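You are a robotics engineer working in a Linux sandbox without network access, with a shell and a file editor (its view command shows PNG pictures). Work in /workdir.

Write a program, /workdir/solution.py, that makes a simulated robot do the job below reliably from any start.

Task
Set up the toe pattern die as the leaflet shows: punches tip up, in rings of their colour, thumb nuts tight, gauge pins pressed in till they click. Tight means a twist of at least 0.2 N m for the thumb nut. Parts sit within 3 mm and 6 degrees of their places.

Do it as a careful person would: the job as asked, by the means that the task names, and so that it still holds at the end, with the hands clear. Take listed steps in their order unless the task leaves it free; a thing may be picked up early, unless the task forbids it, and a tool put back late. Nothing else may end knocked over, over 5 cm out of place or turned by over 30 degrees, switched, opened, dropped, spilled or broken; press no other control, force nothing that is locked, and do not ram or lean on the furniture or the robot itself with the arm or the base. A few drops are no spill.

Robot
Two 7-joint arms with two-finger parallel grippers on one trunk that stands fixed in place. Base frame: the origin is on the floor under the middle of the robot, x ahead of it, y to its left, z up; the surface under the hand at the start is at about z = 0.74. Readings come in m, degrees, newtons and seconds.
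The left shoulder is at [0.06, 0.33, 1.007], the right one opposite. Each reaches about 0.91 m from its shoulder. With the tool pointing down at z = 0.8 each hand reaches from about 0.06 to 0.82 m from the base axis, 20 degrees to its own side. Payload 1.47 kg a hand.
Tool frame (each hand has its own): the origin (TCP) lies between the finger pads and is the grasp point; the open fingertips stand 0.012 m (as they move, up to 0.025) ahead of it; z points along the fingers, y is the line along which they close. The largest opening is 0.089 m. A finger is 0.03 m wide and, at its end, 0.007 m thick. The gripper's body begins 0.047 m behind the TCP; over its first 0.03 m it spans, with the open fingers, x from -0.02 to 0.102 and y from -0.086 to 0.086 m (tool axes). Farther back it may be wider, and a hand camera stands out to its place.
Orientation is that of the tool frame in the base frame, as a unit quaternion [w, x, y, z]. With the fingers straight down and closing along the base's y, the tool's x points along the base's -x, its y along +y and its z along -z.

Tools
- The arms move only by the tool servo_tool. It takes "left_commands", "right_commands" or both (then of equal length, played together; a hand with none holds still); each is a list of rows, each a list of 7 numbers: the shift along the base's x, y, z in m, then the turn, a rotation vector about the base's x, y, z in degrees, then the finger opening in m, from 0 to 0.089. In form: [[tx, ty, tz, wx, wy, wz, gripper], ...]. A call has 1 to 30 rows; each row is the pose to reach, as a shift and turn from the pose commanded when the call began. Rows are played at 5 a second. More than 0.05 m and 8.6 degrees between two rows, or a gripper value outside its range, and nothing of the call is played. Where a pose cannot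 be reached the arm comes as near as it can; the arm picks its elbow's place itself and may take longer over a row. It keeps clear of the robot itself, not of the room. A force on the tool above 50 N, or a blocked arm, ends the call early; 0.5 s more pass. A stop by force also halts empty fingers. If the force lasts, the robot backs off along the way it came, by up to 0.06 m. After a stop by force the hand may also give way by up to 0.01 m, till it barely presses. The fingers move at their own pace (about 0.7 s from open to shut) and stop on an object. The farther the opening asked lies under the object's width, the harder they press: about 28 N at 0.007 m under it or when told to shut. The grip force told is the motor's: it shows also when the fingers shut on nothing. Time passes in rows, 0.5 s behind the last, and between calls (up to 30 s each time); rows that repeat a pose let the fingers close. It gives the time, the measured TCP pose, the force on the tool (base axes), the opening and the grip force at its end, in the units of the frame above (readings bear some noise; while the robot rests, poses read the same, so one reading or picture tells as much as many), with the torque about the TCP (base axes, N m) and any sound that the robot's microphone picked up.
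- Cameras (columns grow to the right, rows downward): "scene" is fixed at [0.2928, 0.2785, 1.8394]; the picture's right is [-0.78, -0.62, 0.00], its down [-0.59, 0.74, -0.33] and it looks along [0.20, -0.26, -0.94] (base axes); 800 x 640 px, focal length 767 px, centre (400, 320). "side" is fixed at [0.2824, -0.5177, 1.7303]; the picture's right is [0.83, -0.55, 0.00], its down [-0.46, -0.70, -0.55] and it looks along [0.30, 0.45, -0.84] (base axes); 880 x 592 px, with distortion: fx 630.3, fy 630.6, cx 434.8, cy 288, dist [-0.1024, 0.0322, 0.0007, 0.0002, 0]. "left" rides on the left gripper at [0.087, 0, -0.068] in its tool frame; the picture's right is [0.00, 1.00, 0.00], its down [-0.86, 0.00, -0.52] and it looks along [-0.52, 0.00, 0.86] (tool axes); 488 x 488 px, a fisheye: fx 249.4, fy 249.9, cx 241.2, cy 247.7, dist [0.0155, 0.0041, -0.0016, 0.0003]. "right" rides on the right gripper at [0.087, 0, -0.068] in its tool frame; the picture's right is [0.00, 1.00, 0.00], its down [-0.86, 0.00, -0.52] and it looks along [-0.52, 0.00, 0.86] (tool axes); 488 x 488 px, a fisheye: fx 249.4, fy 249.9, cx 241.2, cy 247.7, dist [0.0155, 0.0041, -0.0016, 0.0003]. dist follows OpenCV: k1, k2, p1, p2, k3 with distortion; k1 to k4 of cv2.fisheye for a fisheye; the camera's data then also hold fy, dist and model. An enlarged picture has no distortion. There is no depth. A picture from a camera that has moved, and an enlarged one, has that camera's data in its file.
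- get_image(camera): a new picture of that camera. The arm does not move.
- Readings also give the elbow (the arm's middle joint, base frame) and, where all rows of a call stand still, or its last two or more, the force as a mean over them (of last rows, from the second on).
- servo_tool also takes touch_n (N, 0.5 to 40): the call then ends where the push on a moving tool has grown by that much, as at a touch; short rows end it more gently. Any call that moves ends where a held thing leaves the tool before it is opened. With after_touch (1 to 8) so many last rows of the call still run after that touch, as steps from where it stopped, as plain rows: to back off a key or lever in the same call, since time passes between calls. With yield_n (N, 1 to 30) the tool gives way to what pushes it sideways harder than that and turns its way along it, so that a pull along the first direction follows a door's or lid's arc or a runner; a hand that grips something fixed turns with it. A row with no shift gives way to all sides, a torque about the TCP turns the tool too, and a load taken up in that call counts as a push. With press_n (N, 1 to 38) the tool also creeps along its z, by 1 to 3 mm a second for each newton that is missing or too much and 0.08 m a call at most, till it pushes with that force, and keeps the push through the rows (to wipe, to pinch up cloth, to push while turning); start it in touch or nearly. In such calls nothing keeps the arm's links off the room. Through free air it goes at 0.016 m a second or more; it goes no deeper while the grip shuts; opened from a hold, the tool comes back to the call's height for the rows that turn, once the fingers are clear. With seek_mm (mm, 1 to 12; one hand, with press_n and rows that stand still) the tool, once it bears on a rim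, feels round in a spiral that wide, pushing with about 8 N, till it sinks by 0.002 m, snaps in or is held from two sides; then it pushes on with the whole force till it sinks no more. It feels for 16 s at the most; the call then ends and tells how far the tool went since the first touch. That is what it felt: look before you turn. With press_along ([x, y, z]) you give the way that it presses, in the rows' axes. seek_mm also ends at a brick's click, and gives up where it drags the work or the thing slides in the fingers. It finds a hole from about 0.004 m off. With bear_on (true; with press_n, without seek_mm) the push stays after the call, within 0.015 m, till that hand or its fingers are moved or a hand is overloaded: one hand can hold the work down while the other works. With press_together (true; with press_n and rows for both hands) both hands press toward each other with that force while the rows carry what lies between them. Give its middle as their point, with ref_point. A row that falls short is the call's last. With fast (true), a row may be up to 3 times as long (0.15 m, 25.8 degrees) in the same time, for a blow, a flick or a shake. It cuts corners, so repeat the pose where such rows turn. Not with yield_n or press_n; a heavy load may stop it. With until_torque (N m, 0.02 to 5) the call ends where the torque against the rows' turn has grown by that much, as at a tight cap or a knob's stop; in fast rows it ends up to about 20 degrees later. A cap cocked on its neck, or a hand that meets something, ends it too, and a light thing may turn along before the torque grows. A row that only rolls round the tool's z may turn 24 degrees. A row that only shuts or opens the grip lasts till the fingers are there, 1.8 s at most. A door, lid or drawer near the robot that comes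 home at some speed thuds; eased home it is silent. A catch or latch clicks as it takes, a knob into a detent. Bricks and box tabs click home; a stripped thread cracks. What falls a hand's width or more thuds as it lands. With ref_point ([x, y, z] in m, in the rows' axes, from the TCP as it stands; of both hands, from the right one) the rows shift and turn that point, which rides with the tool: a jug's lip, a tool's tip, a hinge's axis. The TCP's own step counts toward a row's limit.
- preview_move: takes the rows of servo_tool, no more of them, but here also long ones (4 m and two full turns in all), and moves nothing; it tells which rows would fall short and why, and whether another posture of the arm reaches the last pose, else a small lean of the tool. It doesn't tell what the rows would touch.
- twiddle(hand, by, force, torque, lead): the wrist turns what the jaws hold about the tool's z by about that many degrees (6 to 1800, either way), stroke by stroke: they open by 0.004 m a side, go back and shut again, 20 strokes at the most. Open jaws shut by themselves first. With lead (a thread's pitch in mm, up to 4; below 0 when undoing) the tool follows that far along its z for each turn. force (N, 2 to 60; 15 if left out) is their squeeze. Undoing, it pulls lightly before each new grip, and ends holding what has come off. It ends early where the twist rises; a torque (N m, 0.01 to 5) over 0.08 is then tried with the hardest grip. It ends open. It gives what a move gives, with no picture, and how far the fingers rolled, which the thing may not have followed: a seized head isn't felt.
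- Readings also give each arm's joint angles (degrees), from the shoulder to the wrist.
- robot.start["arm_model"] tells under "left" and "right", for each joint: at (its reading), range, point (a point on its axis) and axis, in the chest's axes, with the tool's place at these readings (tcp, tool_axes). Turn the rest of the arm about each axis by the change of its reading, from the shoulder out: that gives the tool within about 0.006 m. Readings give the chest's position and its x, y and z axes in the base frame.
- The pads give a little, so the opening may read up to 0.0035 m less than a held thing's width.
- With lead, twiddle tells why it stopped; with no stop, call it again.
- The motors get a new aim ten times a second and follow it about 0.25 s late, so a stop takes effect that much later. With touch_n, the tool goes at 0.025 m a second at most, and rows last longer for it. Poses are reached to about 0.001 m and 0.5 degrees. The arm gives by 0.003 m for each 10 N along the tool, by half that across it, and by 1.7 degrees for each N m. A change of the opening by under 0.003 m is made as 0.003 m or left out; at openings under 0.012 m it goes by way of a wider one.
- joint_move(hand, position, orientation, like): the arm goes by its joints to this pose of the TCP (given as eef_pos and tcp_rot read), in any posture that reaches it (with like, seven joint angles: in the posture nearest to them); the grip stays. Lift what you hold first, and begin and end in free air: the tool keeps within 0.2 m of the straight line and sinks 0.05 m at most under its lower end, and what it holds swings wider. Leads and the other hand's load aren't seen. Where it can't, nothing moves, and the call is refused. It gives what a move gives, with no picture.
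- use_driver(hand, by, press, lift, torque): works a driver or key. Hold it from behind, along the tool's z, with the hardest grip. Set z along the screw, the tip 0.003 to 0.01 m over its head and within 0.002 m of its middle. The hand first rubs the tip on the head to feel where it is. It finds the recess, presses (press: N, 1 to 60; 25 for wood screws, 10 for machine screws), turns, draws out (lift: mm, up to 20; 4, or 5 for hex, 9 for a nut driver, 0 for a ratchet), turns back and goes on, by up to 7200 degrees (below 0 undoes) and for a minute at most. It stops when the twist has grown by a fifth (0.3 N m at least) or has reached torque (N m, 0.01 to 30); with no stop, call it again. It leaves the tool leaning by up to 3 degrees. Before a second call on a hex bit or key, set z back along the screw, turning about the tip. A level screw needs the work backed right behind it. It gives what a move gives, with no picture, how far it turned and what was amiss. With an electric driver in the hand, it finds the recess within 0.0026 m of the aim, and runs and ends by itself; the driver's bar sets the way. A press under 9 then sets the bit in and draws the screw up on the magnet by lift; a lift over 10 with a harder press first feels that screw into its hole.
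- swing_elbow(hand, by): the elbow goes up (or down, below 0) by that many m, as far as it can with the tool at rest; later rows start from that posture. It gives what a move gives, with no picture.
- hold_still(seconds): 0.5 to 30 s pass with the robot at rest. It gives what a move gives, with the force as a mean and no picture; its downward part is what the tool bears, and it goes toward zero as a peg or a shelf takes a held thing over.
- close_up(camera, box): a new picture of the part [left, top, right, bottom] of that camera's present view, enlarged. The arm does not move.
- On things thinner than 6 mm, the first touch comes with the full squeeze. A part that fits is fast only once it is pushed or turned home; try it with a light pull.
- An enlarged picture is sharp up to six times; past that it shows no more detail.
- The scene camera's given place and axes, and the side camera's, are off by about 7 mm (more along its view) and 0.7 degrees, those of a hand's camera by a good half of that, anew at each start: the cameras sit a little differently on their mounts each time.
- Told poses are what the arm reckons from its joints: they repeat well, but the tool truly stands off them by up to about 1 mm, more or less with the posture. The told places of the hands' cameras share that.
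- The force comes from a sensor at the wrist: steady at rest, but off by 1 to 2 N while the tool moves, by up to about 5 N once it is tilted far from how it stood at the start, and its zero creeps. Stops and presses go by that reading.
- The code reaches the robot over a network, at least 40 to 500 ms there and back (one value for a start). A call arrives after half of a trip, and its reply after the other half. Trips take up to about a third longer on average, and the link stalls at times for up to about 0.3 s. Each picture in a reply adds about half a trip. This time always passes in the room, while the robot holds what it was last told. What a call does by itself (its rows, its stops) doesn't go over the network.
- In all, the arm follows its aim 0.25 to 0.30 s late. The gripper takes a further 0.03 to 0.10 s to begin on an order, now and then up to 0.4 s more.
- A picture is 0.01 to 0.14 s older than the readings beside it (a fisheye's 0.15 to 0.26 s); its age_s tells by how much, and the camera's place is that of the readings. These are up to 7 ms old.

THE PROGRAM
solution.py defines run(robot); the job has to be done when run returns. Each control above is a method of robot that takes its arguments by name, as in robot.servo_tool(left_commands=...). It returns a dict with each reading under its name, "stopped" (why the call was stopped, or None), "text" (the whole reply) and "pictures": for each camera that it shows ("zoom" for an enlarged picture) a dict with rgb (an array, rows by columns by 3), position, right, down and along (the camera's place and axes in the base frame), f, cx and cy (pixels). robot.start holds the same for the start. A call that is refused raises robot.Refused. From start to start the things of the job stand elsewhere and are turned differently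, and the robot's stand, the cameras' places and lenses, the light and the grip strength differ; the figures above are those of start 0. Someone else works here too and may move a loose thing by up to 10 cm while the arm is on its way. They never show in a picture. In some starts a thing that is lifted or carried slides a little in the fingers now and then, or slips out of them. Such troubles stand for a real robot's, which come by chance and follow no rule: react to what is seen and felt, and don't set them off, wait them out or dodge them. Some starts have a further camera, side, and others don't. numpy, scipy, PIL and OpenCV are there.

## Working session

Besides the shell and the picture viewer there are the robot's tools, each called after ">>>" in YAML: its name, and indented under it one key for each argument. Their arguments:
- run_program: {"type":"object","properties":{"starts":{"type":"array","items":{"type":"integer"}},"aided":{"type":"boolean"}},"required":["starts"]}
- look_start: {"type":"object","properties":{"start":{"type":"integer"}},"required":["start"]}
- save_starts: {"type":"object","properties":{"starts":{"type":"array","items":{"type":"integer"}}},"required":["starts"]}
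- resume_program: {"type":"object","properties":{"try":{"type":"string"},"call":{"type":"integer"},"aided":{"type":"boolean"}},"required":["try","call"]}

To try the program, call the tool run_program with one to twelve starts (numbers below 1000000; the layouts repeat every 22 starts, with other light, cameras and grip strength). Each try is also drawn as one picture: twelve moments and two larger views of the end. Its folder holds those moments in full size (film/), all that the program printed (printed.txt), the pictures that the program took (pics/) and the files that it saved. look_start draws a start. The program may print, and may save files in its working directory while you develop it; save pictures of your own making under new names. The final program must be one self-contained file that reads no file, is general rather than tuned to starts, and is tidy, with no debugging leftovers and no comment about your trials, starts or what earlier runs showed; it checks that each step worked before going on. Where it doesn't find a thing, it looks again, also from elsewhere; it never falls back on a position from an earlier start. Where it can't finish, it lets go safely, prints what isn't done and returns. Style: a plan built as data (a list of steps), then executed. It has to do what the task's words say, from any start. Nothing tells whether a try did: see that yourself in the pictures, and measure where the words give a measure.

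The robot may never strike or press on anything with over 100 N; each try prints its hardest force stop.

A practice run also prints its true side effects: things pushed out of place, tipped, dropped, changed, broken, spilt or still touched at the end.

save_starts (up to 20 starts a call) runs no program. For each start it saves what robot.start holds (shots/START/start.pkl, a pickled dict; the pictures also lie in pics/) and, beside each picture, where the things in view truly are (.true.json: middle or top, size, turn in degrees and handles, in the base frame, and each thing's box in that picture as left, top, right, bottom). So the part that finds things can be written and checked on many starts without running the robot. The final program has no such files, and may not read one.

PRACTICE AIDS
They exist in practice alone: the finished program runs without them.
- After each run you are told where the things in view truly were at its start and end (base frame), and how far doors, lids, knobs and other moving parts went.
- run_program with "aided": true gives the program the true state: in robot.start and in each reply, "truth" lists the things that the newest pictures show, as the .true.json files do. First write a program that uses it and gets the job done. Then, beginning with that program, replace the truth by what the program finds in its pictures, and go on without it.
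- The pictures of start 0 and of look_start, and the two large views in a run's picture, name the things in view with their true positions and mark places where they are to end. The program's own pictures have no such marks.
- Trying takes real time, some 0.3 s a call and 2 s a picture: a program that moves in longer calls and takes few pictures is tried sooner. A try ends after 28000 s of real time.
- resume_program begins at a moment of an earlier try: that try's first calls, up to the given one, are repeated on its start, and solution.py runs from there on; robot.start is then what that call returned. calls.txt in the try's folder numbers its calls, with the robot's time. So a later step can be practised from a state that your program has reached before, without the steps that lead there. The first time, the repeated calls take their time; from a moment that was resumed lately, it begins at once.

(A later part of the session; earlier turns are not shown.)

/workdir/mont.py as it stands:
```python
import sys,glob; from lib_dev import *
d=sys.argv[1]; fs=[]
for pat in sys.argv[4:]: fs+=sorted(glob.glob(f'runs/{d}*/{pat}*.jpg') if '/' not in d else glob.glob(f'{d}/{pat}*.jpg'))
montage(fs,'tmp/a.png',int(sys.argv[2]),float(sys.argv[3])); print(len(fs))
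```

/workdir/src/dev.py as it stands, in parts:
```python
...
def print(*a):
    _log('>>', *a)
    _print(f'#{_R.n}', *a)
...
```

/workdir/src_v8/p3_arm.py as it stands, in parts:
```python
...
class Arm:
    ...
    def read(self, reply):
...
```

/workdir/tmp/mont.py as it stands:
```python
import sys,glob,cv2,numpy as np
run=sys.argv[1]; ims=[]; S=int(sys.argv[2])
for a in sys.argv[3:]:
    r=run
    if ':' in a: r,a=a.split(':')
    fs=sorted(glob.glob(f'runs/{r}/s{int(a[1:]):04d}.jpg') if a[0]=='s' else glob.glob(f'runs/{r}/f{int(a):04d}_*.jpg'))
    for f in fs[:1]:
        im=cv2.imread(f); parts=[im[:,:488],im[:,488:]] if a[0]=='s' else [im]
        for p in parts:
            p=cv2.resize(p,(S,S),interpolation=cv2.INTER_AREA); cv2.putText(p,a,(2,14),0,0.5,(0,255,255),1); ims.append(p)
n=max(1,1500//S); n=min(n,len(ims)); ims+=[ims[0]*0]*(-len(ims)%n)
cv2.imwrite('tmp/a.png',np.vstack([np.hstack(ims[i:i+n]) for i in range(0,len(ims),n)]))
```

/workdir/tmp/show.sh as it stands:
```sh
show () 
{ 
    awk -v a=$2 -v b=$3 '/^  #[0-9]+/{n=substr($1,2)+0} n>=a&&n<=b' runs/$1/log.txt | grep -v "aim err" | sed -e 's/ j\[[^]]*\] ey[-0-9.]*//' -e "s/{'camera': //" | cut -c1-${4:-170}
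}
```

>>> run_program:
  starts: [2048,2052,2054,2055,2056,2057]

```text
start 2048: the program ran to its end; ended at 1758 s after 743 calls; force stops 0; side effects: none; picture: runs/038_start2048/film.png
truly, at the start (base frame, m): backing plate middle [0.545, 0.348, 0.762], turned -76.0 degrees; punch holder middle [0.633, 0.37, 0.769], turned -76.0 degrees; stripper plate middle [0.458, 0.326, 0.763], turned -76.0 degrees; large punch middle [0.556, -0.178, 0.765], turned -87.0 degrees; medium punch middle [0.512, -0.1, 0.765], turned -87.0 degrees; medium punch middle [0.559, -0.218, 0.765], turned -87.0 degrees; medium punch middle [0.594, -0.136, 0.765], turned -87.0 degrees; medium punch middle [0.521, -0.26, 0.765], turned -87.0 degrees; small punch middle [0.514, -0.14, 0.765], turned -87.0 degrees; small punch middle [0.517, -0.18, 0.765], turned -87.0 degrees; small punch middle [0.519, -0.22, 0.765], turned -87.0 degrees; small punch middle [0.552, -0.098, 0.765], turned -87.0 degrees; small punch middle [0.554, -0.138, 0.765], turned -87.0 degrees; small punch middle [0.561, -0.258, 0.765], turned -87.0 degrees; urethane spring middle [0.722, 0.212, 0.748], turned 119.0 degrees; urethane spring middle [0.428, 0.11, 0.748], turned -137.0 degrees
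truly, at the end (base frame, m): backing plate middle [0.617, 0.09, 0.762], turned -90.0 degrees; punch holder middle [0.617, 0.09, 0.773], turned -90.0 degrees; stripper plate middle [0.618, 0.089, 0.801], turned -90.0 degrees; large punch middle [0.617, 0.09, 0.784], turned -75.0 degrees; medium punch middle [0.636, 0.09, 0.784], turned -105.0 degrees; medium punch middle [0.618, 0.128, 0.784], turned -60.0 degrees; medium punch middle [0.617, 0.052, 0.784], turned -74.0 degrees; medium punch middle [0.598, 0.09, 0.784], turned -77.0 degrees; small punch middle [0.631, 0.07, 0.784], turned -30.0 degrees; small punch middle [0.617, 0.033, 0.784], turned 165.0 degrees; small punch middle [0.631, 0.11, 0.784], turned -77.0 degrees; small punch middle [0.617, 0.147, 0.784], turned -135.0 degrees; small punch middle [0.603, 0.071, 0.784], turned 0.0 degrees; small punch middle [0.603, 0.11, 0.784], turned -15.0 degrees; urethane spring middle [0.617, 0.008, 0.79], turned -166.0 degrees; urethane spring middle [0.617, 0.172, 0.79], turned 163.0 degrees
#313 Setback: FORCED drop of the spring at [486.0, 142.0, 760.0]
#327 found spring [508.0, 152.0, 751.0] tilt 90
#448 Setback: FORCED drop of the thumb nut at [630.0, -3.0, 837.0]
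#535 Setback: the thumb nut is not where it should be
#740 Giving up: the thumb nut cannot be found
#743 ENDED at step 17 t=1758

start 2052: the program ran to its end; ended at 1786 s after 801 calls; force stops 0; side effects: none; picture: runs/038_start2052/film.png
truly, at the start (base frame, m): backing plate middle [0.563, 0.224, 0.762], turned -68.0 degrees; punch holder middle [0.647, 0.257, 0.769], turned -68.0 degrees; stripper plate middle [0.48, 0.19, 0.763], turned -68.0 degrees; large punch middle [0.597, -0.378, 0.765], turned -99.0 degrees; medium punch middle [0.569, -0.293, 0.765], turned -99.0 degrees; medium punch middle [0.591, -0.418, 0.765], turned -99.0 degrees; medium punch middle [0.643, -0.345, 0.765], turned -99.0 degrees; medium punch middle [0.545, -0.451, 0.765], turned -99.0 degrees; small punch middle [0.563, -0.333, 0.765], turned -99.0 degrees; small punch middle [0.557, -0.372, 0.765], turned -99.0 degrees; small punch middle [0.551, -0.412, 0.765], turned -99.0 degrees; small punch middle [0.609, -0.299, 0.765], turned -99.0 degrees; small punch middle [0.603, -0.339, 0.765], turned -99.0 degrees; small punch middle [0.585, -0.457, 0.765], turned -99.0 degrees; urethane spring middle [0.407, -0.228, 0.748], turned 48.0 degrees; urethane spring middle [0.69, -0.625, 0.748], turned 167.0 degrees
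truly, at the end (base frame, m): backing plate middle [0.617, -0.11, 0.762], turned -90.0 degrees; punch holder middle [0.617, -0.111, 0.773], turned -90.0 degrees; stripper plate middle [0.617, -0.11, 0.801], turned -90.0 degrees; large punch middle [0.617, -0.11, 0.784], turned -77.0 degrees; medium punch middle [0.636, -0.111, 0.784], turned -90.0 degrees; medium punch middle [0.616, -0.073, 0.784], turned -60.0 degrees; medium punch middle [0.617, -0.148, 0.784], turned -75.0 degrees; medium punch middle [0.597, -0.11, 0.784], turned -75.0 degrees; small punch middle [0.631, -0.091, 0.784], turned 1.0 degrees; small punch middle [0.616, -0.168, 0.784], turned 0.0 degrees; small punch middle [0.617, -0.054, 0.784], turned 0.0 degrees; small punch middle [0.603, -0.09, 0.784], turned -30.0 degrees; small punch middle [0.602, -0.13, 0.784], turned -164.0 degrees; small punch middle [0.63, -0.131, 0.784], turned -15.0 degrees; urethane spring middle [0.618, -0.028, 0.79], turned 93.0 degrees; urethane spring middle [0.617, -0.193, 0.79], turned -103.0 degrees
#375 Setback: the thumb nut slipped out of the fingers
#389 found thumb nut [714.0, -442.0, 748.0] tilt 1
#423 Setback: FORCED drop of the thumb nut at [712.0, -326.0, 761.0]
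#437 found thumb nut [711.0, -325.0, 748.0] tilt 0
#500 Setback: FORCED drop of the gauge pin at [663.0, -252.0, 774.0]
#668 found gauge pin [762.0, -266.0, 746.0] tilt 85
#696 Setback: the gauge pin slipped out of the fingers
#717 found gauge pin [428.0, -92.0, 744.0] tilt 92
#742 Setback: the gauge pin slipped out of the fingers
#755 found gauge pin [748.0, -215.0, 746.0] tilt 85
#801 DONE t=1786

start 2054: the program ran to its end; ended at 1029 s after 553 calls; force stops 0; side effects: none; picture: runs/038_start2054/film.png
truly, at the start (base frame, m): backing plate middle [0.568, 0.242, 0.762], turned -65.0 degrees; punch holder middle [0.65, 0.28, 0.769], turned -65.0 degrees; stripper plate middle [0.486, 0.205, 0.763], turned -65.0 degrees; large punch middle [0.516, -0.384, 0.765], turned -106.0 degrees; medium punch middle [0.5, -0.296, 0.765], turned -106.0 degrees; medium punch middle [0.505, -0.423, 0.765], turned -106.0 degrees; medium punch middle [0.566, -0.357, 0.765], turned -106.0 degrees; medium punch middle [0.455, -0.45, 0.765], turned -106.0 degrees; small punch middle [0.489, -0.335, 0.765], turned -106.0 degrees; small punch middle [0.478, -0.373, 0.765], turned -106.0 degrees; small punch middle [0.466, -0.411, 0.765], turned -106.0 degrees; small punch middle [0.538, -0.307, 0.765], turned -106.0 degrees; small punch middle [0.527, -0.346, 0.765], turned -106.0 degrees; small punch middle [0.494, -0.461, 0.765], turned -106.0 degrees; urethane spring middle [0.543, -0.155, 0.748], turned 118.0 degrees; urethane spring middle [0.776, -0.391, 0.748], turned 137.0 degrees
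truly, at the end (base frame, m): backing plate middle [0.617, -0.06, 0.762], turned -90.0 degrees; punch holder middle [0.617, -0.06, 0.773], turned -90.0 degrees; stripper plate middle [0.486, 0.205, 0.763], turned -65.0 degrees; large punch middle [0.616, -0.06, 0.784], turned -75.0 degrees; medium punch middle [0.598, -0.06, 0.784], turned -90.0 degrees; medium punch middle [0.617, -0.022, 0.784], turned -61.0 degrees; medium punch middle [0.617, -0.098, 0.784], turned -89.0 degrees; medium punch middle [0.636, -0.06, 0.784], turned -75.0 degrees; small punch middle [0.617, -0.003, 0.784], turned -15.0 degrees; small punch middle [0.63, -0.04, 0.784], turned 1.0 degrees; small punch middle [0.616, -0.117, 0.784], turned -178.0 degrees; small punch middle [0.603, -0.08, 0.784], turned 1.0 degrees; small punch middle [0.602, -0.04, 0.784], turned -29.0 degrees; small punch middle [0.631, -0.08, 0.784], turned -15.0 degrees; urethane spring middle [0.617, -0.119, 0.79], turned -120.0 degrees; urethane spring middle [0.617, 0.022, 0.79], turned -135.0 degrees
#307 Setback: FORCED drop of the spring at [641.0, -24.0, 825.0]
#320 found spring [655.0, -45.0, 771.0] tilt 90
#376 Setback: FORCED drop of the spring at [616.0, -138.0, 834.0]
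#550 Giving up: the spring cannot be found
#553 ENDED at step 14 t=1029

start 2055: the program ran to its end; ended at 1563 s after 710 calls; force stops 0; side effects: none; picture: runs/038_start2055/film.png
truly, at the start (base frame, m): backing plate middle [0.568, 0.304, 0.762], turned -81.0 degrees; punch holder middle [0.657, 0.318, 0.769], turned -81.0 degrees; stripper plate middle [0.48, 0.29, 0.763], turned -81.0 degrees; large punch middle [0.643, -0.314, 0.765], turned -121.0 degrees; medium punch middle [0.65, -0.225, 0.765], turned -121.0 degrees; medium punch middle [0.623, -0.348, 0.765], turned -121.0 degrees; medium punch middle [0.698, -0.3, 0.765], turned -121.0 degrees; medium punch middle [0.568, -0.362, 0.765], turned -121.0 degrees; small punch middle [0.629, -0.259, 0.765], turned -121.0 degrees; small punch middle [0.609, -0.293, 0.765], turned -121.0 degrees; small punch middle [0.588, -0.328, 0.765], turned -121.0 degrees; small punch middle [0.684, -0.245, 0.765], turned -121.0 degrees; small punch middle [0.664, -0.28, 0.765], turned -121.0 degrees; small punch middle [0.602, -0.383, 0.765], turned -121.0 degrees; urethane spring middle [0.494, -0.067, 0.748], turned 129.0 degrees; urethane spring middle [0.502, -0.153, 0.748], turned -150.0 degrees
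truly, at the end (base frame, m): backing plate middle [0.617, -0.01, 0.762], turned -90.0 degrees; punch holder middle [0.618, -0.01, 0.773], turned -90.0 degrees; stripper plate middle [0.617, -0.011, 0.801], turned -90.0 degrees; large punch middle [0.617, -0.01, 0.784], turned -88.0 degrees; medium punch middle [0.618, 0.027, 0.784], turned -105.0 degrees; medium punch middle [0.598, -0.011, 0.784], turned -105.0 degrees; medium punch middle [0.617, -0.049, 0.784], turned -105.0 degrees; medium punch middle [0.636, -0.01, 0.784], turned -105.0 degrees; small punch middle [0.631, -0.03, 0.784], turned -60.0 degrees; small punch middle [0.632, 0.009, 0.784], turned -17.0 degrees; small punch middle [0.618, 0.047, 0.784], turned -31.0 degrees; small punch middle [0.604, -0.03, 0.784], turned -31.0 degrees; small punch middle [0.604, 0.01, 0.784], turned -46.0 degrees; small punch middle [0.617, -0.067, 0.784], turned 149.0 degrees; urethane spring middle [0.618, -0.092, 0.79], turned 161.0 degrees; urethane spring middle [0.617, 0.072, 0.79], turned -105.0 degrees
#340 Setback: FORCED drop of the stripper plate at [514.0, 171.0, 773.0]
#354 found stripper plate [515.0, 170.0, 757.0] tilt 8
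#435 Setback: FORCED drop of the gauge pin at [644.0, -283.0, 774.0]
#590 found gauge pin [750.0, -378.0, 750.0] tilt 87
#595 Setback: the fingers missed the gauge pin
#609 found gauge pin [756.0, -374.0, 745.0] tilt 84
#710 DONE t=1563

start 2056: the program ran to its end; ended at 1715 s after 710 calls; force stops 0; side effects: none; picture: runs/038_start2056/film.png
truly, at the start (base frame, m): backing plate middle [0.614, 0.298, 0.762], turned -72.0 degrees; punch holder middle [0.699, 0.325, 0.769], turned -72.0 degrees; stripper plate middle [0.528, 0.271, 0.763], turned -72.0 degrees; large punch middle [0.641, -0.273, 0.765], turned -76.0 degrees; medium punch middle [0.583, -0.205, 0.765], turned -76.0 degrees; medium punch middle [0.65, -0.312, 0.765], turned -76.0 degrees; medium punch middle [0.67, -0.225, 0.765], turned -76.0 degrees; medium punch middle [0.621, -0.36, 0.765], turned -76.0 degrees; small punch middle [0.592, -0.244, 0.765], turned -76.0 degrees; small punch middle [0.602, -0.283, 0.765], turned -76.0 degrees; small punch middle [0.611, -0.322, 0.765], turned -76.0 degrees; small punch middle [0.622, -0.195, 0.765], turned -76.0 degrees; small punch middle [0.631, -0.234, 0.765], turned -76.0 degrees; small punch middle [0.659, -0.351, 0.765], turned -76.0 degrees; urethane spring middle [0.764, 0.056, 0.748], turned 47.0 degrees; urethane spring middle [0.496, -0.189, 0.748], turned 55.0 degrees
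truly, at the end (base frame, m): backing plate middle [0.667, 0.04, 0.762], turned -90.0 degrees; punch holder middle [0.667, 0.04, 0.773], turned -90.0 degrees; stripper plate middle [0.667, 0.04, 0.801], turned -90.0 degrees; large punch middle [0.668, 0.04, 0.784], turned -46.0 degrees; medium punch middle [0.687, 0.039, 0.784], turned -60.0 degrees; medium punch middle [0.667, 0.078, 0.784], turned -45.0 degrees; medium punch middle [0.668, 0.002, 0.784], turned -60.0 degrees; medium punch middle [0.648, 0.04, 0.784], turned -45.0 degrees; small punch middle [0.668, 0.097, 0.784], turned 0.0 degrees; small punch middle [0.682, 0.06, 0.784], turned -49.0 degrees; small punch middle [0.668, -0.017, 0.784], turned 15.0 degrees; small punch middle [0.681, 0.019, 0.784], turned -15.0 degrees; small punch middle [0.653, 0.06, 0.784], turned -15.0 degrees; small punch middle [0.654, 0.019, 0.784], turned -136.0 degrees; urethane spring middle [0.667, -0.042, 0.79], turned 17.0 degrees; urethane spring middle [0.667, 0.122, 0.79], turned 85.0 degrees
#353 Setback: FORCED drop of the thumb nut at [669.0, 107.0, 835.0]
#370 found thumb nut [669.0, 105.0, 813.0] tilt 1
#431 Setback: FORCED drop of the gauge pin at [680.0, -1.0, 818.0]
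#446 found gauge pin [731.0, -47.0, 766.0] tilt 85
#512 Setback: FORCED drop of the gauge pin at [709.0, -253.0, 773.0]
#638 found gauge pin [788.0, -170.0, 748.0] tilt 87
#710 DONE t=1715

start 2057: the program ran to its end; ended at 2478 s after 1022 calls; force stops 0; side effects: none; picture: runs/038_start2057/film.png
truly, at the start (base frame, m): backing plate middle [0.648, 0.322, 0.762], turned -102.0 degrees; punch holder middle [0.736, 0.303, 0.769], turned -102.0 degrees; stripper plate middle [0.56, 0.34, 0.763], turned -102.0 degrees; large punch middle [0.687, -0.299, 0.765], turned -100.0 degrees; medium punch middle [0.662, -0.213, 0.765], turned -100.0 degrees; medium punch middle [0.68, -0.339, 0.765], turned -100.0 degrees; medium punch middle [0.733, -0.267, 0.765], turned -100.0 degrees; medium punch middle [0.633, -0.371, 0.765], turned -100.0 degrees; small punch middle [0.655, -0.253, 0.765], turned -100.0 degrees; small punch middle [0.647, -0.292, 0.765], turned -100.0 degrees; small punch middle [0.64, -0.331, 0.765], turned -100.0 degrees; small punch middle [0.701, -0.221, 0.765], turned -100.0 degrees; small punch middle [0.694, -0.26, 0.765], turned -100.0 degrees; small punch middle [0.672, -0.378, 0.765], turned -100.0 degrees; urethane spring middle [0.599, 0.062, 0.748], turned 146.0 degrees; urethane spring middle [0.502, -0.207, 0.748], turned 93.0 degrees
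truly, at the end (base frame, m): backing plate middle [0.717, 0.039, 0.762], turned -90.0 degrees; punch holder middle [0.717, 0.039, 0.773], turned -90.0 degrees; stripper plate middle [0.716, 0.039, 0.801], turned -90.0 degrees; large punch middle [0.717, 0.04, 0.784], turned -75.0 degrees; medium punch middle [0.698, 0.04, 0.784], turned -90.0 degrees; medium punch middle [0.717, 0.077, 0.784], turned -75.0 degrees; medium punch middle [0.717, 0.001, 0.784], turned -91.0 degrees; medium punch middle [0.736, 0.04, 0.784], turned -76.0 degrees; small punch middle [0.731, 0.059, 0.784], turned -73.0 degrees; small punch middle [0.717, 0.097, 0.784], turned -26.0 degrees; small punch middle [0.717, -0.017, 0.784], turned -84.0 degrees; small punch middle [0.703, 0.019, 0.784], turned -72.0 degrees; small punch middle [0.703, 0.059, 0.784], turned -40.0 degrees; small punch middle [0.731, 0.019, 0.784], turned -46.0 degrees; urethane spring middle [0.717, 0.121, 0.79], turned 115.0 degrees; urethane spring middle [0.717, -0.042, 0.79], turned 124.0 degrees
#315 Setback: the fingers missed the spring
#368 Setback: FORCED drop of the spring at [587.0, -97.0, 827.0]
#381 found spring [530.0, -104.0, 748.0] tilt 0
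#543 Setback: FORCED drop of the gauge pin at [778.0, -41.0, 775.0]
#694 found gauge pin [881.0, -97.0, 745.0] tilt 85
#694 Setback: the hands cannot get at the gauge pin
#721 found gauge pin [881.0, -98.0, 746.0] tilt 86
#721 Setback: the hands cannot get at the gauge pin
#733 found gauge pin [875.0, -98.0, 746.0] tilt 86
#733 Setback: the hands cannot get at the gauge pin
#760 found gauge pin [880.0, -98.0, 746.0] tilt 86
#760 Setback: the hands cannot get at the gauge pin
#787 found gauge pin [874.0, -100.0, 746.0] tilt 86
#787 Setback: the hands cannot get at the gauge pin
#814 found gauge pin [870.0, -100.0, 750.0] tilt 100
#814 Setback: the hands cannot get at the gauge pin
#1019 Giving up: the gauge pin cannot be found
#1022 ENDED at step 19 t=2477
```

```bash
cd /workdir; . tmp/show.sh; show 038_start2048 448 560 150 | grep -E "sighting|>>|choose|sup|close_up" | cut -c1-130 | head -70
```

```text
>> Setback: FORCED drop of the thumb nut at [630.0, -3.0, 837.0]
  #453 close_up 'right', 'box': [135, 124, 339, 300]}
  #456 close_up 'right', 'box': [134, 123, 338, 300]}
  -- sighting thumb nut 0.18 at [632.0, 71.6, 813.0] tilt 0 yaw -0
  -- sighting thumb nut 0.17 at [608.0, 71.6, 813.0] tilt 0 yaw -0
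  -- sighting thumb nut 0.12 at [632.0, 71.8, 813.0] tilt 180 yaw 0
  #459 close_up 'left', 'box': [210, 178, 274, 254]}
  #462 close_up 'left', 'box': [211, 177, 274, 253]}
  -- sighting thumb nut -0.01 at [633.5, 73.9, 813.0] tilt 0 yaw 0
  #464 close_up 'left', 'box': [211, 177, 275, 254]}
  #467 close_up 'left', 'box': [210, 177, 274, 254]}
  -- sighting thumb nut -0.04 at [608.0, 71.6, 813.0] tilt 0 yaw -0
  #470 close_up 'right', 'box': [204, 171, 283, 260]}
  #473 close_up 'right', 'box': [204, 171, 282, 260]}
  -- sighting thumb nut -0.00 at [607.0, -83.9, 772.4] tilt 90 yaw 178
  -- sighting thumb nut -0.03 at [606.0, -79.8, 772.4] tilt 90 yaw 2
  #476 close_up 'left', 'box': [210, 178, 274, 254]}
  #479 close_up 'left', 'box': [211, 177, 275, 254]}
  -- sighting thumb nut 0.02 at [670.3, 48.7, 770.0] tilt 25 yaw 74
    f0482_198_leaflet sup 0.65/88 at [771.68, 92.33, 740.04] yaw 2.83 d [1.63, 3.83, 0.04, 1.09, -1.17, 3.25]
    f0482_199_leaflet sup 0.97/72 at [770.11, 93.93, 740.05] yaw 1.26 d [0.05, 5.41, 0.05, 0.54, 0.97, 1.7]
    f0482_200_block sup 0.94/144 at [557.23, -177.49, 740.16] yaw 2.91 d [1.23, 0.51, 0.16, -0.03, 0.03, 2.91]
    f0482_201_block sup 0.67/144 at [556.03, -154.2, 740.34] yaw 2.92 d [0.03, -6.2, 0.34, 0.06, 0.08, 2.92]
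    f0482_202_block sup 0.65/144 at [558.45, -200.82, 739.9] yaw 2.89 d [0.45, 7.18, -0.1, -0.1, -0.0, 2.89]
  #483 close_up 'right', 'box': [168, 119, 208, 162]}
    f0483_203_spring sup 0.29/118 at [672.94, -150.76, 740.0] yaw -0.00 d [0.94, -8.76, 0.0, 0.01, 0.02, -0.0]
    f0483_204_thumb_nut sup 0.56/118 at [675.26, -152.84, 739.52] yaw -0.00 d [3.26, -10.84, -0.48, 0.03, 0.1, 0.0]
  #484 close_up 'left', 'box': [286, 154, 327, 195]}
    f0484_205_spring sup 0.08/118 at [631.27, 239.29, 740.03] yaw 0.00 d [-10.73, -14.71, 0.03, -0.02, 0.0, -0.0]
    f0484_206_thumb_nut sup 0.15/118 at [629.32, 241.32, 740.01] yaw -0.00 d [-12.68, -12.68, 0.01, -0.0, -0.0, -0.0]
  #486 close_up 'right', 'box': [80, 137, 406, 320]}
    f0486_207_block sup 0.94/144 at [556.87, -177.84, 739.82] yaw 2.92 d [-0.37, -0.33, -0.18, -0.02, 0.02, 0.01]
  #487 close_up 'right', 'box': [303, 234, 362, 310]}
    f0487_208_small_punch sup 0.28/134 at [522.62, -258.46, 744.67] yaw 2.92 d [1.68, 1.23, -0.16, 0.22, -0.03, 0.0]
    f0487_209_gauge_pin sup 0.25/95 at [525.64, -255.1, 746.87] yaw 3.81 d [4.87, 4.43, 2.04, 11.58, -8.64, 0.0]
  #488 close_up 'right', 'box': [266, 233, 316, 312]}
    f0488_210_small_punch sup 0.24/137 at [520.33, -219.7, 744.73] yaw 2.92 d [1.37, 0.05, -0.1, 0.2, 0.14, -0.0]
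    f0488_211_gauge_pin sup 0.31/111 at [521.31, -219.84, 745.3] yaw 3.17 d [2.34, -0.13, 0.48, -4.58, 6.08, 0.0]
  #489 close_up 'right', 'box': [223, 233, 264, 312]}
    f0489_212_small_punch sup 0.20/138 at [518.46, -180.29, 744.73] yaw 2.92 d [1.51, -0.5, -0.1, -0.27, -0.0, -0.0]
    f0489_213_gauge_pin sup 0.27/120 at [521.44, -180.16, 744.87] yaw 2.98 d [4.49, -0.52, 0.05, -2.42, 2.56, -0.0]
  #490 close_up 'right', 'box': [170, 233, 219, 312]}
    f0490_214_small_punch sup 0.28/137 at [516.53, -139.78, 744.72] yaw 2.92 d [1.65, 0.07, -0.11, 0.43, -0.06, 0.0]
    f0490_215_gauge_pin sup 0.25/110 at [515.55, -140.32, 745.56] yaw 2.79 d [0.65, -0.43, 0.73, 1.73, 8.88, 0.0]
  #491 close_up 'right', 'box': [123, 233, 183, 310]}
    f0491_216_small_punch sup 0.33/134 at [514.63, -100.65, 744.68] yaw 2.92 d [1.75, -0.77, -0.14, -0.11, -0.06, -0.0]
    f0491_217_gauge_pin sup 0.24/100 at [502.97, -94.71, 745.24] yaw 2.74 d [-9.59, 5.76, 0.41, 5.05, 4.04, 0.0]
  #492 close_up 'right', 'box': [307, 197, 376, 272]}
    f0492_218_small_punch sup 0.31/139 at [562.32, -256.77, 744.71] yaw 2.92 d [1.41, 0.89, -0.11, -0.29, -0.02, 0.0]
    f0492_219_gauge_pin sup 0.25/108 at [559.12, -258.97, 745.97] yaw 3.43 d [-1.89, -1.14, 1.14, -7.02, 8.19, -0.0]
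  #493 close_up 'right', 'box': [268, 196, 325, 273]}
    f0493_220_small_punch sup 0.23/140 at [560.18, -216.56, 744.73] yaw 2.92 d [1.33, 1.16, -0.09, 0.28, -0.13, 0.0]
    f0493_221_gauge_pin sup 0.23/108 at [561.67, -217.37, 744.93] yaw 2.97 d [2.78, 0.27, 0.1, -2.79, 1.74, -0.0]
  #494 close_up 'right', 'box': [221, 195, 267, 273]}
    f0494_222_small_punch sup 0.24/142 at [558.37, -177.25, 744.76] yaw 2.92 d [1.52, 0.51, -0.06, 0.35, -0.1, -0.0]
    f0494_223_gauge_pin sup 0.31/118 at [562.69, -177.63, 745.14] yaw 2.90 d [5.82, -0.1, 0.31, -0.44, -4.97, 0.0]
  #495 close_up 'right', 'box': [162, 196, 218, 273]}
    f0495_224_small_punch sup 0.24/138 at [556.12, -138.57, 744.76] yaw 2.92 d [1.25, -0.74, -0.07, 0.19, -0.04, 0.0]
    f0495_225_gauge_pin sup 0.25/120 at [561.35, -140.72, 745.07] yaw 2.84 d [6.36, -3.16, 0.25, -2.46, -4.06, -0.0]
  #496 close_up 'right', 'box': [110, 196, 178, 272]}
    f0496_226_small_punch sup 0.22/139 at [553.85, -98.22, 744.77] yaw 2.92 d [1.04, -0.34, -0.06, 0.02, -0.15, 0.0]
    f0496_227_gauge_pin sup 0.30/106 at [551.24, -95.91, 746.32] yaw 2.24 d [-1.45, 2.11, 1.5, 9.58, 8.05, 0.0]
  #497 close_up 'right', 'box': [312, 156, 389, 225]}
    f0497_228_small_punch sup 0.30/141 at [600.75, -254.62, 744.75] yaw 2.92 d [-0.1, 1.08, -0.08, 0.14, 0.06, -0.0]
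    f0497_229_gauge_pin sup 0.94/108 at [600.03, -255.94, 744.68] yaw 2.92 d [-0.88, -0.2, -0.14, -0.38, 0.26, 0.0]
  #498 close_up 'right', 'box': [270, 153, 334, 223]}
    f0498_230_small_punch sup 0.34/145 at [598.04, -217.2, 744.87] yaw 2.92 d [-0.89, -1.41, 0.05, -0.55, -0.05, -0.0]
    f0498_231_gauge_pin sup 0.24/112 at [597.45, -209.26, 745.61] yaw 3.05 d [-1.08, 6.55, 0.78, 1.64, -8.83, -0.0]
  #499 close_up 'right', 'box': [218, 153, 270, 222]}
    f0499_232_small_punch sup 0.35/144 at [598.15, -174.6, 744.79] yaw 2.92 d [1.39, 1.13, -0.03, -0.03, 0.21, 0.0]
```

View /workdir/runs/038_start2048/film.png

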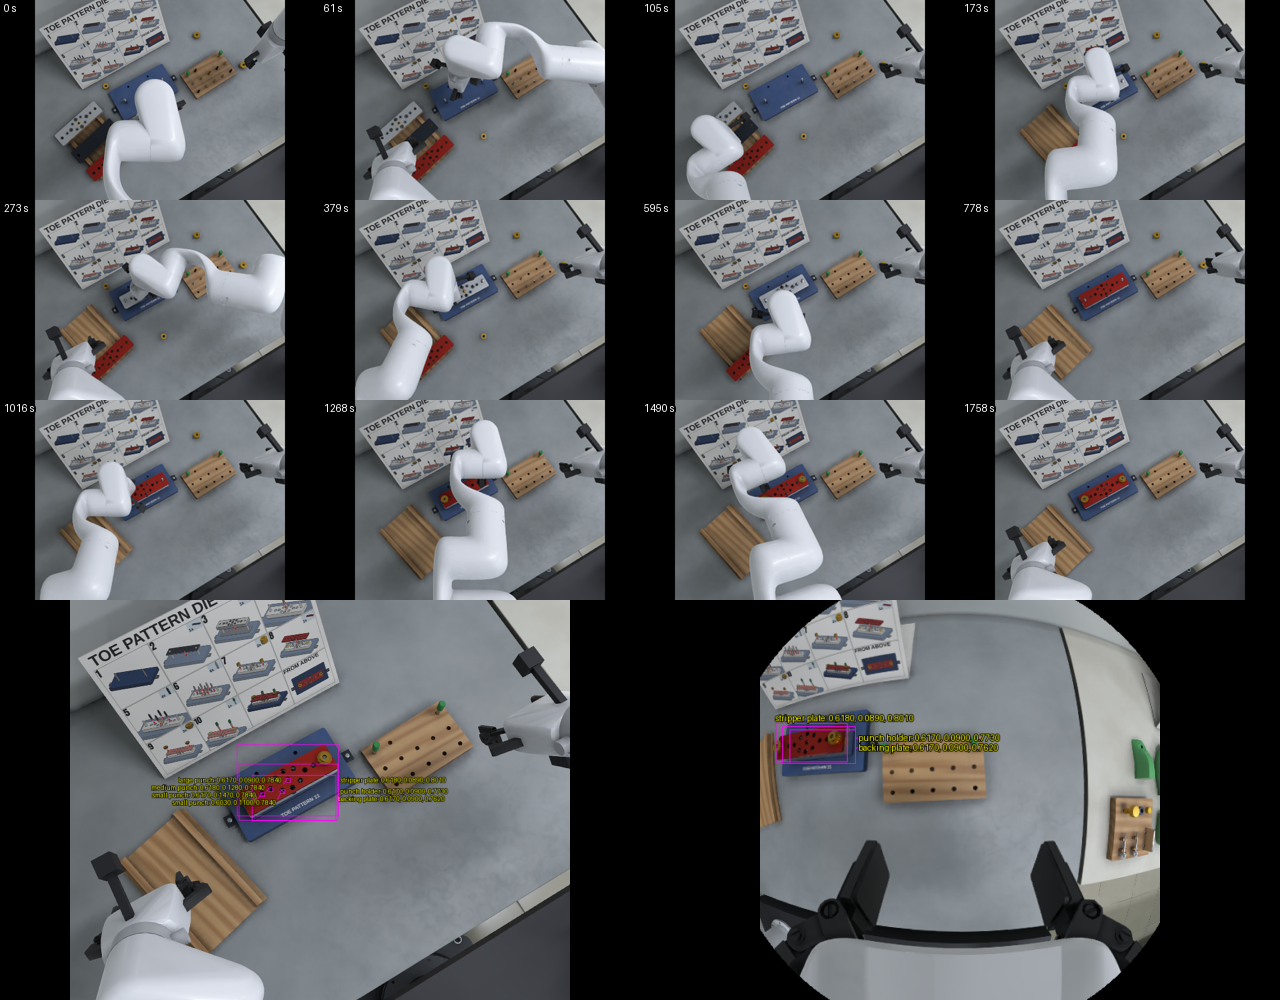

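```bash
cd /workdir && . tmp/show.sh; show 038_start2048 503 552 200 | cut -c1-190 | grep -v "close_up" | head -70; python3 tmp/mont.py 038_start2048 330 529 532 535 s543 s546
```

```text
    f0503_238_thumb_nut sup 0.43/118 at [682.38, -150.45, 739.95] yaw -0.00 d [7.12, 2.39, -0.05, -0.02, -0.04, -0.0]
  -- choose thumb nut at [682.4, -150.5, 740.0] right att [45.0, 0.0, -0.0] gap 29/45 cost 4.0  cpu 0.0
  #504 t1179 servo r 2  p[675.0, -152.4, 871.2] g45.2 F[0.9, -0.1, 0.5] 
  #505 t1181 servo r 8  p[682.6, -150.3, 816.9] g45.2 F[0.7, -0.5, 1.1] 
    f0506_239_thumb_nut sup 0.46/118 at [681.02, -147.54, 739.58] yaw -0.00 d [-1.37, 2.91, -0.37, 0.06, -0.05, -0.0]
  #507 t1183 servo r 2  p[681.0, -147.2, 793.4] g45.2 F[1.0, -0.2, 0.9] 
  #508 t1185 servo r 6 {'touch_n': 5} p[681.1, -147.6, 771.0] g45.2 F[0.7, 0.0, 1.2] 
  #509 t1187 servo r 3  p[681.1, -147.6, 771.1] g27.6 F[0.7, -0.1, 1.1] 
  #510 t1188 servo r 3  p[680.3, -147.5, 793.2] g27.6 F[0.9, -0.1, 0.3] 
  #511 t1195 servo r 28  p[616.6, 8.3, 870.5] g27.6 F[1.0, -0.3, 0.3] 
    f0512_240_thumb_nut sup 0.43/101 at [617.13, 7.8, 842.8] yaw 29.79 d [0.2, -0.65, 3.81, -0.26, -2.24, -0.0]
    f0513_241_die sup 0.97/116 at [625.55, 89.72, 740.33] yaw -0.28 d [0.53, 0.12, 0.33, 0.06, 0.01, 0.15]
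  -- let_down target [617.65, 7.68, 812.24] drop 0.0 att [29.7, 0.2, 0.1] hold [-0.16, 0.01, 31.52, 166.18, 68.88, 0.21]
  #514 t1197 servo r 5 {'touch_n': 6} p[617.5, 7.6, 852.1] g27.6 F[0.7, -0.2, 0.5] 
  #515 t1198 servo r 3  p[617.4, 7.7, 851.9] g27.6 F[0.7, -0.2, 0.4] 
  #516 t1200 servo r 5 {'touch_n': 5} p[617.8, 7.8, 847.8] g27.6 F[0.9, -0.1, 1.2] ["stopped in row 5 (right hand): the force on the tool changed by as much as was asked; the commanded pose 
  #517 t1202 servo r 3  p[617.2, 6.8, 851.3] g27.6 F[0.4, 0.0, 0.3] 
  #518 t1204 servo r 5 {'touch_n': 5} p[617.3, 7.3, 847.4] g27.6 F[0.8, -0.1, 1.2] ["stopped in row 5 (right hand): the force on the tool changed by as much as was asked; the commanded pose 
  #519 t1205 servo r 3  p[619.5, 8.2, 851.5] g27.6 F[0.6, 0.0, 0.3] 
  #520 t1207 servo r 5 {'touch_n': 5} p[619.8, 8.8, 847.7] g27.6 F[0.2, 0.3, 4.6] 
  #521 t1208 servo r 3  p[617.6, 8.4, 851.8] g27.6 F[0.5, -0.2, 0.2] 
  #522 t1210 servo r 5 {'touch_n': 5} p[618.2, 8.8, 847.4] g27.6 F[0.9, -0.2, 1.0] ["stopped in row 5 (right hand): the force on the tool changed by as much as was asked; the commanded pose 
  #523 t1211 servo r 3  p[619.2, 6.7, 851.5] g27.6 F[0.7, -0.1, 0.2] 
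  #524 t1213 servo r 5 {'touch_n': 5} p[619.8, 7.0, 847.6] g27.6 F[0.4, -1.3, 4.8] 
  #525 t1214 servo r 3  p[616.8, 7.2, 852.0] g27.6 F[0.8, -0.3, 0.1] 
  #526 t1216 servo r 5 {'touch_n': 5} p[617.1, 7.1, 847.5] g27.6 F[1.0, -0.2, 1.4] ["stopped in row 5 (right hand): the force on the tool changed by as much as was asked; the commanded pose 
  #527 t1218 servo r 3  p[620.3, 8.9, 851.3] g27.6 F[0.6, -0.1, 0.4] 
  #528 t1220 servo r 5 {'touch_n': 5} p[621.1, 9.8, 844.2] g27.6 F[3.1, 1.4, 0.6] 
  #529 t1221 servo r 3  p[620.8, 8.9, 843.3] g35.6 F[0.7, -0.3, 0.8] 
  #530 t1223 servo r 4  p[620.0, 9.5, 888.6] g35.6 F[0.6, -0.3, 1.3] 
    f0531_242_thumb_nut sup 0.46/118 at [617.58, 7.99, 803.96] yaw -15.28 d [-0.15, 0.27, -8.28, -0.0, -0.4, 0.0]
  #532 t1226 servo r 8  p[618.9, 10.1, 888.5] g35.6 F[0.6, -0.2, 0.7] 
    f0533_243_thumb_nut sup 0.43/118 at [617.41, 8.51, 804.24] yaw -15.28 d [-0.45, 0.73, -8.0, 0.45, -0.08, 0.0]
  #534 t1230 servo r 14  p[620.5, 8.0, 888.7] g35.6 F[0.8, -0.3, 0.9] 
    f0535_244_thumb_nut sup 0.49/118 at [617.48, 7.72, 803.64] yaw -15.29 d [-0.17, -0.02, -8.61, 0.34, 0.23, -0.0]
>> Setback: the thumb nut is not where it should be
  #536 t1233 servo r 3  p[620.5, 8.0, 888.7] g40.4 F[0.8, -0.5, 0.7] 
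  #537 t1234 servo l 3  p[489.8, 359.5, 1040.0] g88.4 F[-0.5, -0.6, 0.9] 
  #538 t1238 servo r 13  p[460.8, -229.9, 1040.2] g88.8 F[0.9, 0.0, 0.9] 
  -- excess 27
  #539 t1239 joint l 0 {'hand': 'left', 'position': [0.4899666666666667, 0.3596031354255825, 1.055], 'orientation': [0.0003333182387132924, 0.9659191029616029, 4.967654835058982e-08, 0.25884
  #540 t1240 joint l 0 {'hand': 'left', 'position': [0.4899666666666667, 0.3596031354255825, 1.055], 'orientation': [0.0003333182387132924, 0.9659191029616029, 4.967654835058982e-08, 0.25884
  #541 t1242 joint l 0 {'hand': 'left', 'position': [0.4899666666666667, 0.3596031354255825, 1.055], 'orientation': [0.0003333182387132924, 0.9659191029616029, 4.967654835058982e-08, 0.25884
  #542 t1246 servo l 17  p[617.3, 8.2, 900.1] g88.4 F[-0.6, -1.0, 1.1] 
  #544 t1251 servo l 20  p[617.0, 7.7, 900.1] g88.4 F[-0.7, -0.5, 0.9] 
  #545 t1253 servo l 6  p[617.2, 7.8, 899.7] g88.4 F[-0.6, -0.9, 1.2] 
  -- sighting thumb nut 0.32 at [618.7, 2.7, 813.0] tilt 0 yaw -0
  -- sighting thumb nut 0.30 at [617.2, 2.7, 813.5] tilt 17 yaw 18
  -- sighting thumb nut 0.28 at [615.7, 13.7, 813.0] tilt 0 yaw -0
  #547 t1268 servo l 10  p[618.9, 3.2, 900.1] g88.4 F[-0.4, -0.9, 1.0] 
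  #549 t1274 servo l 20  p[619.0, 2.9, 900.1] g88.4 F[-0.6, 0.0, 1.3] 
  #550 t1276 servo l 6  p[619.0, 2.8, 900.2] g88.4 F[-0.5, -0.5, 0.9] 
  -- sighting thumb nut 0.02 at [618.7, 2.7, 813.0] tilt 0 yaw -0
  #552 t1278 servo l 4  p[615.4, 13.3, 899.9] g88.4 F[-0.8, -0.8, 1.1] 
```

View /workdir/tmp/a.png

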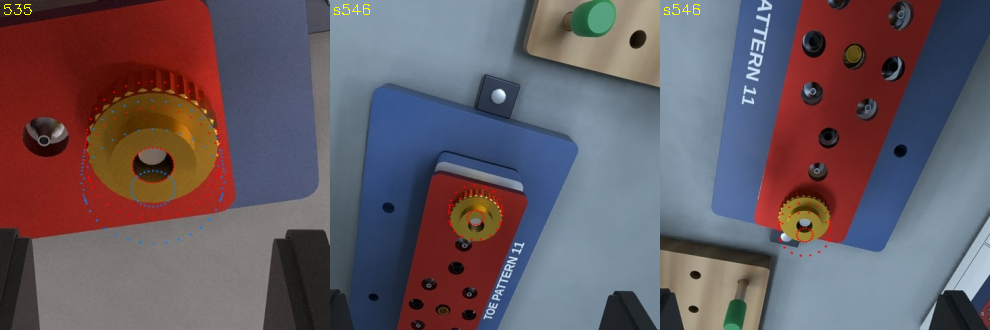

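```bash
cd /workdir && cat tmp/mont.py; python3 tmp/mont.py 038_start2048 330 483 503 506 512 531 s546; cp tmp/a.png tmp/b.png
```

```text
import sys,glob,cv2,numpy as np
run=sys.argv[1]; ims=[]; S=int(sys.argv[2])
for a in sys.argv[3:]:
    r=run
    if ':' in a: r,a=a.split(':')
    fs=sorted(glob.glob(f'runs/{r}/s{int(a[1:]):04d}.jpg') if a[0]=='s' else glob.glob(f'runs/{r}/f{int(a):04d}_*.jpg'))
    for f in fs[:1]:
        im=cv2.imread(f); parts=[im[:,:488],im[:,488:]] if a[0]=='s' else [im]
        for p in parts:
            p=cv2.resize(p,(S,S),interpolation=cv2.INTER_AREA); cv2.putText(p,a,(2,14),0,0.5,(0,255,255),1); ims.append(p)
n=max(1,1500//S); n=min(n,len(ims)); ims+=[ims[0]*0]*(-len(ims)%n)
cv2.imwrite('tmp/a.png',np.vstack([np.hstack(ims[i:i+n]) for i in range(0,len(ims),n)]))
```

View /workdir/tmp/b.png

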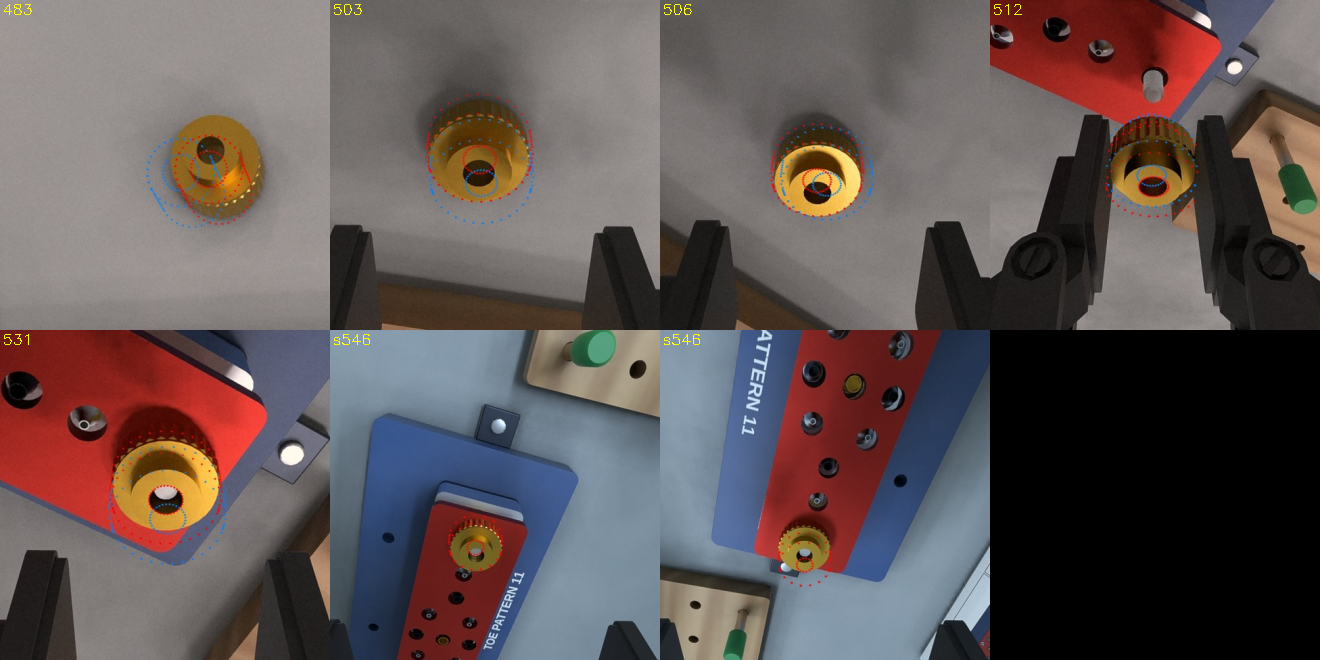

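```bash
cd /workdir && python3 - <<'E'
import re,glob,numpy as np
best=[];ex=[]
for r in sorted(glob.glob('runs/0[23]*_start*')):
    try: L=open(r+'/log.txt').read()
    except: continue
    first=L.split('==== state 00')[0] if '==== state 00' in L else ''
    by={}
    for m in re.finditer(r'f(\d+)_\d+_(spring|thumb_nut) sup ([\d.]+)/\d+ at \[([-\d.]+), ([-\d.]+)',first): by.setdefault(m[1],[]).append((float(m[3]),m[2],round(float(m[4])),round(float(m[5]))))
    for k,v in by.items(): best.append((max(v),min(v)[0],r[5:],k))
    for m in re.finditer(r'f(\d+)_\d+_(spring|thumb_nut) sup ([\d.]+)/\d+ at \[([-\d.]+), ([-\d.]+), ([\d.]+)',L[len(first):].split('>>')[0]): ex.append((float(m[3]),m[2],float(m[6]),r[5:],m[1]))
s=np.array([b[0][0] for b in best]); print(np.histogram(s,np.arange(0,1.05,.1))[0])
print([b for b in best if 0.4<b[0][0]<0.78])
print(sorted(ex)[:14], len(ex))
E
. tmp/show.sh; show 038_start2057 305 320 150 | grep -E "sup|>>|choose"; show 038_start2055 588 612 150 | cut -c1-140
```

```text
[  0   0   0   0   0   5   1  23  71 123]
[((0.73, 'thumb_nut', 518, -324), 0.24, '026_start2004', '0043'), ((0.73, 'thumb_nut', 414, -323), 0.21, '026_start2006', '0035'), ((0.56, 'thumb_nut', 510, -282), 0.19, '026_start2007', '0032'), ((0.77, 'thumb_nut', 467, -262), 0.36, '026_start2011', '0032'), ((0.74, 'thumb_nut', 498, -170), 0.17, '029_start2023', '0029'), ((0.76, 'thumb_nut', 519, -326), 0.2, '030_start2026', '0034'), ((0.76, 'thumb_nut', 674, -193), 0.5, '030_start2027', '0032'), ((0.76, 'thumb_nut', 714, -100), 0.26, '032_start2028', '0034'), ((0.7, 'thumb_nut', 414, -322), 0.26, '032_start2028', '0035'), ((0.58, 'thumb_nut', 513, -282), 0.2, '032_start2029', '0031'), ((0.77, 'thumb_nut', 513, -89), 0.19, '033_start2038', '0032'), ((0.76, 'thumb_nut', 650,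 -510), 0.25, '034_start2040', '0032'), ((0.72, 'thumb_nut', 497, -172), 0.25, '035_start2045', '0031'), ((0.74, 'thumb_nut', 519, -326), 0.31, '036_start2048', '0042'), ((0.75, 'thumb_nut', 414, -319), 0.35, '036_start2050', '0035'), ((0.58, 'thumb_nut', 512, -281), 0.14, '036_start2051', '0032'), ((0.58, 'thumb_nut', 513, -281), 0.14, '037_start2051', '0032'), ((0.54, 'thumb_nut', 927, -326), 0.27, '037_start2101', '0034'), ((0.75, 'thumb_nut', 908, -196), 0.17, '037_start2101', '0035'), ((0.77, 'thumb_nut', 655, -271), 0.25, '037_start2104', '0033'), ((0.74, 'thumb_nut', 518, -325), 0.31, '038_start2048', '0042'), ((0.77, 'thumb_nut', 924, -323), 0.21, '038_start2057', '0032')]
[(0.0, 'thumb_nut', 740.0, '023_start45', '0356'), (0.0, 'thumb_nut', 740.0, '023_start45', '0359'), (0.02, 'thumb_nut', 739.99, '023_start45', '0362'), (0.02, 'thumb_nut', 740.03, '020_start43', '0346'), (0.09, 'thumb_nut', 740.03, '020_start43', '0340'), (0.1, 'thumb_nut', 740.04, '020_start43', '0343'), (0.13, 'thumb_nut', 740.09, '024_start1020', '0037'), (0.14, 'spring', 739.96, '025_start1017', '0031'), (0.14, 'spring', 739.97, '020_start43', '0034'), (0.14, 'spring', 739.98, '027_start2018', '0033'), (0.14, 'spring', 740.02, '027_start2014', '0033'), (0.14, 'thumb_nut', 739.91, '024_start1017', '0034'), (0.14, 'thumb_nut', 739.96, '027_start2015', '0034'), (0.14, 'thumb_nut', 740.02, '025_start1002', '0040')] 412
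    f0308_178_spring sup 0.95/76 at [716.55, 123.0, 781.87] yaw -30.37 d [0.13, -0.19, -0.29, -0.07, 0.24, 0.0]
  -- choose spring at [500.8, -208.1, 740.0] right att [15.0, 4.0, -0.0] gap 21/37 cost 5.8  cpu 0.1
    f0312_179_spring sup 0.97/118 at [501.42, -207.21, 740.11] yaw -0.00 d [0.61, 0.9, 0.11, 0.02, -0.0, -0.0]
>> Setback: the fingers missed the spring
  #588 t1344 servo r 20  p[750.8, -372.8, 899.6] g88.3 F[-0.3, -0.5, -0.8] 
  #589 t1346 servo r 6  p[751.2, -373.2, 899.9] g88.3 F[-0.3, -0.7, -0.4] 
  #590 close_up 'right', 'box': [181, 157, 294, 274]}
  -- sighting gauge pin 0.30 at [749.9, -377.9, 750.3] tilt 87 yaw 128
  -- sighting gauge pin 0.27 at [752.4, -375.8, 749.2] tilt 96 yaw -51
>> found gauge pin [750.0, -378.0, 750.0] tilt 87
==== state f590 at call 590, real 1184 s, cpu 102 s
  -- choose gauge pin at [769.2, -402.7, 748.6] right att [-52.0, -3.0, 1.0] gap 8/20 cost 37.3 HANDOVER [500.0, -75.0, 801.0] cpu 0.5
  #591 t1352 servo r 21  p[762.0, -393.9, 818.6] g19.9 F[-0.2, -0.7, -0.5] 
  #592 close_up 'right', 'box': [191, 189, 297, 349]}
    f0592_242_gauge_pin sup 0.67/124 at [770.72, -405.06, 748.32] yaw 127.71 d [0.17, 0.28, -2.79, 0.23, 0.06, -0.01]
  #593 t1354 servo r 2  p[762.9, -395.7, 794.2] g19.9 F[-0.3, -0.9, -0.4] 
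  #594 t1356 servo r 6 {'touch_n': 5} p[763.7, -396.2, 772.3] g19.9 F[-0.3, -0.8, -0.4] 
  #595 t1357 servo r 3  p[763.4, -396.4, 772.8] g0.0 F[0.8, -1.4, 1.7] 
>> Setback: the fingers missed the gauge pin
  #596 t1358 servo r 3  p[763.6, -396.1, 773.0] g4.0 F[0.6, -1.0, 2.3] 
  #597 t1360 servo r 7  p[760.5, -396.0, 817.0] g4.0 F[-0.2, -0.5, -0.6] 
  #598 t1362 servo l 3  p[490.1, 259.7, 1039.4] g88.3 F[-1.0, 1.1, 0.2] 
  #599 t1363 servo r 2  p[752.6, -395.3, 873.4] g4.0 F[-0.6, -0.6, -0.3] 
  #600 t1365 servo r 10  p[751.5, -380.1, 899.3] g88.3 F[-0.3, -0.9, -0.5] 
  #601 close_up 'right', 'box': [103, 92, 349, 318]}
  #602 t1370 servo r 20  p[751.7, -379.6, 900.5] g88.3 F[-0.3, -0.9, -0.4] 
  #603 t1372 servo r 6  p[751.8, -380.0, 900.1] g88.3 F[-0.3, -0.7, -0.5] 
  #604 close_up 'right', 'box': [104, 93, 349, 317]}
  -- sighting gauge pin 0.53 at [755.8, -374.3, 745.5] tilt 84 yaw 124
  -- sighting gauge pin 0.53 at [755.8, -374.3, 745.5] tilt 84 yaw 123
  -- sighting gauge pin 0.52 at [756.2, -374.0, 746.8] tilt 87 yaw 125
  #605 t1382 servo r 10  p[755.8, -374.0, 900.0] g88.3 F[-0.2, -0.8, -0.5] 
  #606 close_up 'right', 'box': [174, 145, 312, 283]}
  #607 t1388 servo r 20  p[755.6, -373.8, 900.0] g88.3 F[-0.2, -0.6, -0.5] 
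  #608 t1389 servo r 6  p[755.6, -373.8, 899.9] g88.3 F[0.0, -0.8, -0.4] 
  #609 close_up 'right', 'box': [173, 145, 312, 283]}
  -- sighting gauge pin 0.56 at [755.8, -374.3, 745.5] tilt 84 yaw 124
  -- sighting gauge pin 0.40 at [755.8, -374.3, 745.5] tilt 96 yaw -56
>> found gauge pin [756.0, -374.0, 745.0] tilt 84
==== state f609 at call 609, real 1220 s, cpu 112 s
  -- choose gauge pin at [773.1, -400.4, 741.9] right att [123.0, 6.0, 0.0] gap 14/30 cost 15.2 STOPOVER ([468.0, -10.0, 747.0], 90) cpu 0.6
  #610 t1396 servo r 20  p[745.9, -358.8, 866.8] g30.4 F[-0.2, -0.8, -0.4] 
  #611 t1398 servo r 7  p[744.0, -356.4, 813.7] g30.4 F[-0.2, -0.8, -0.4] 
  #612 close_up 'right', 'box': [191, 208, 294, 362]}
    f0612_243_gauge_pin sup 0.66/154 at [773.21, -400.54, 741.6] yaw 122.88 d [0.32, -0.05, -0.2, 0.62, -0.03, -0.07]
```

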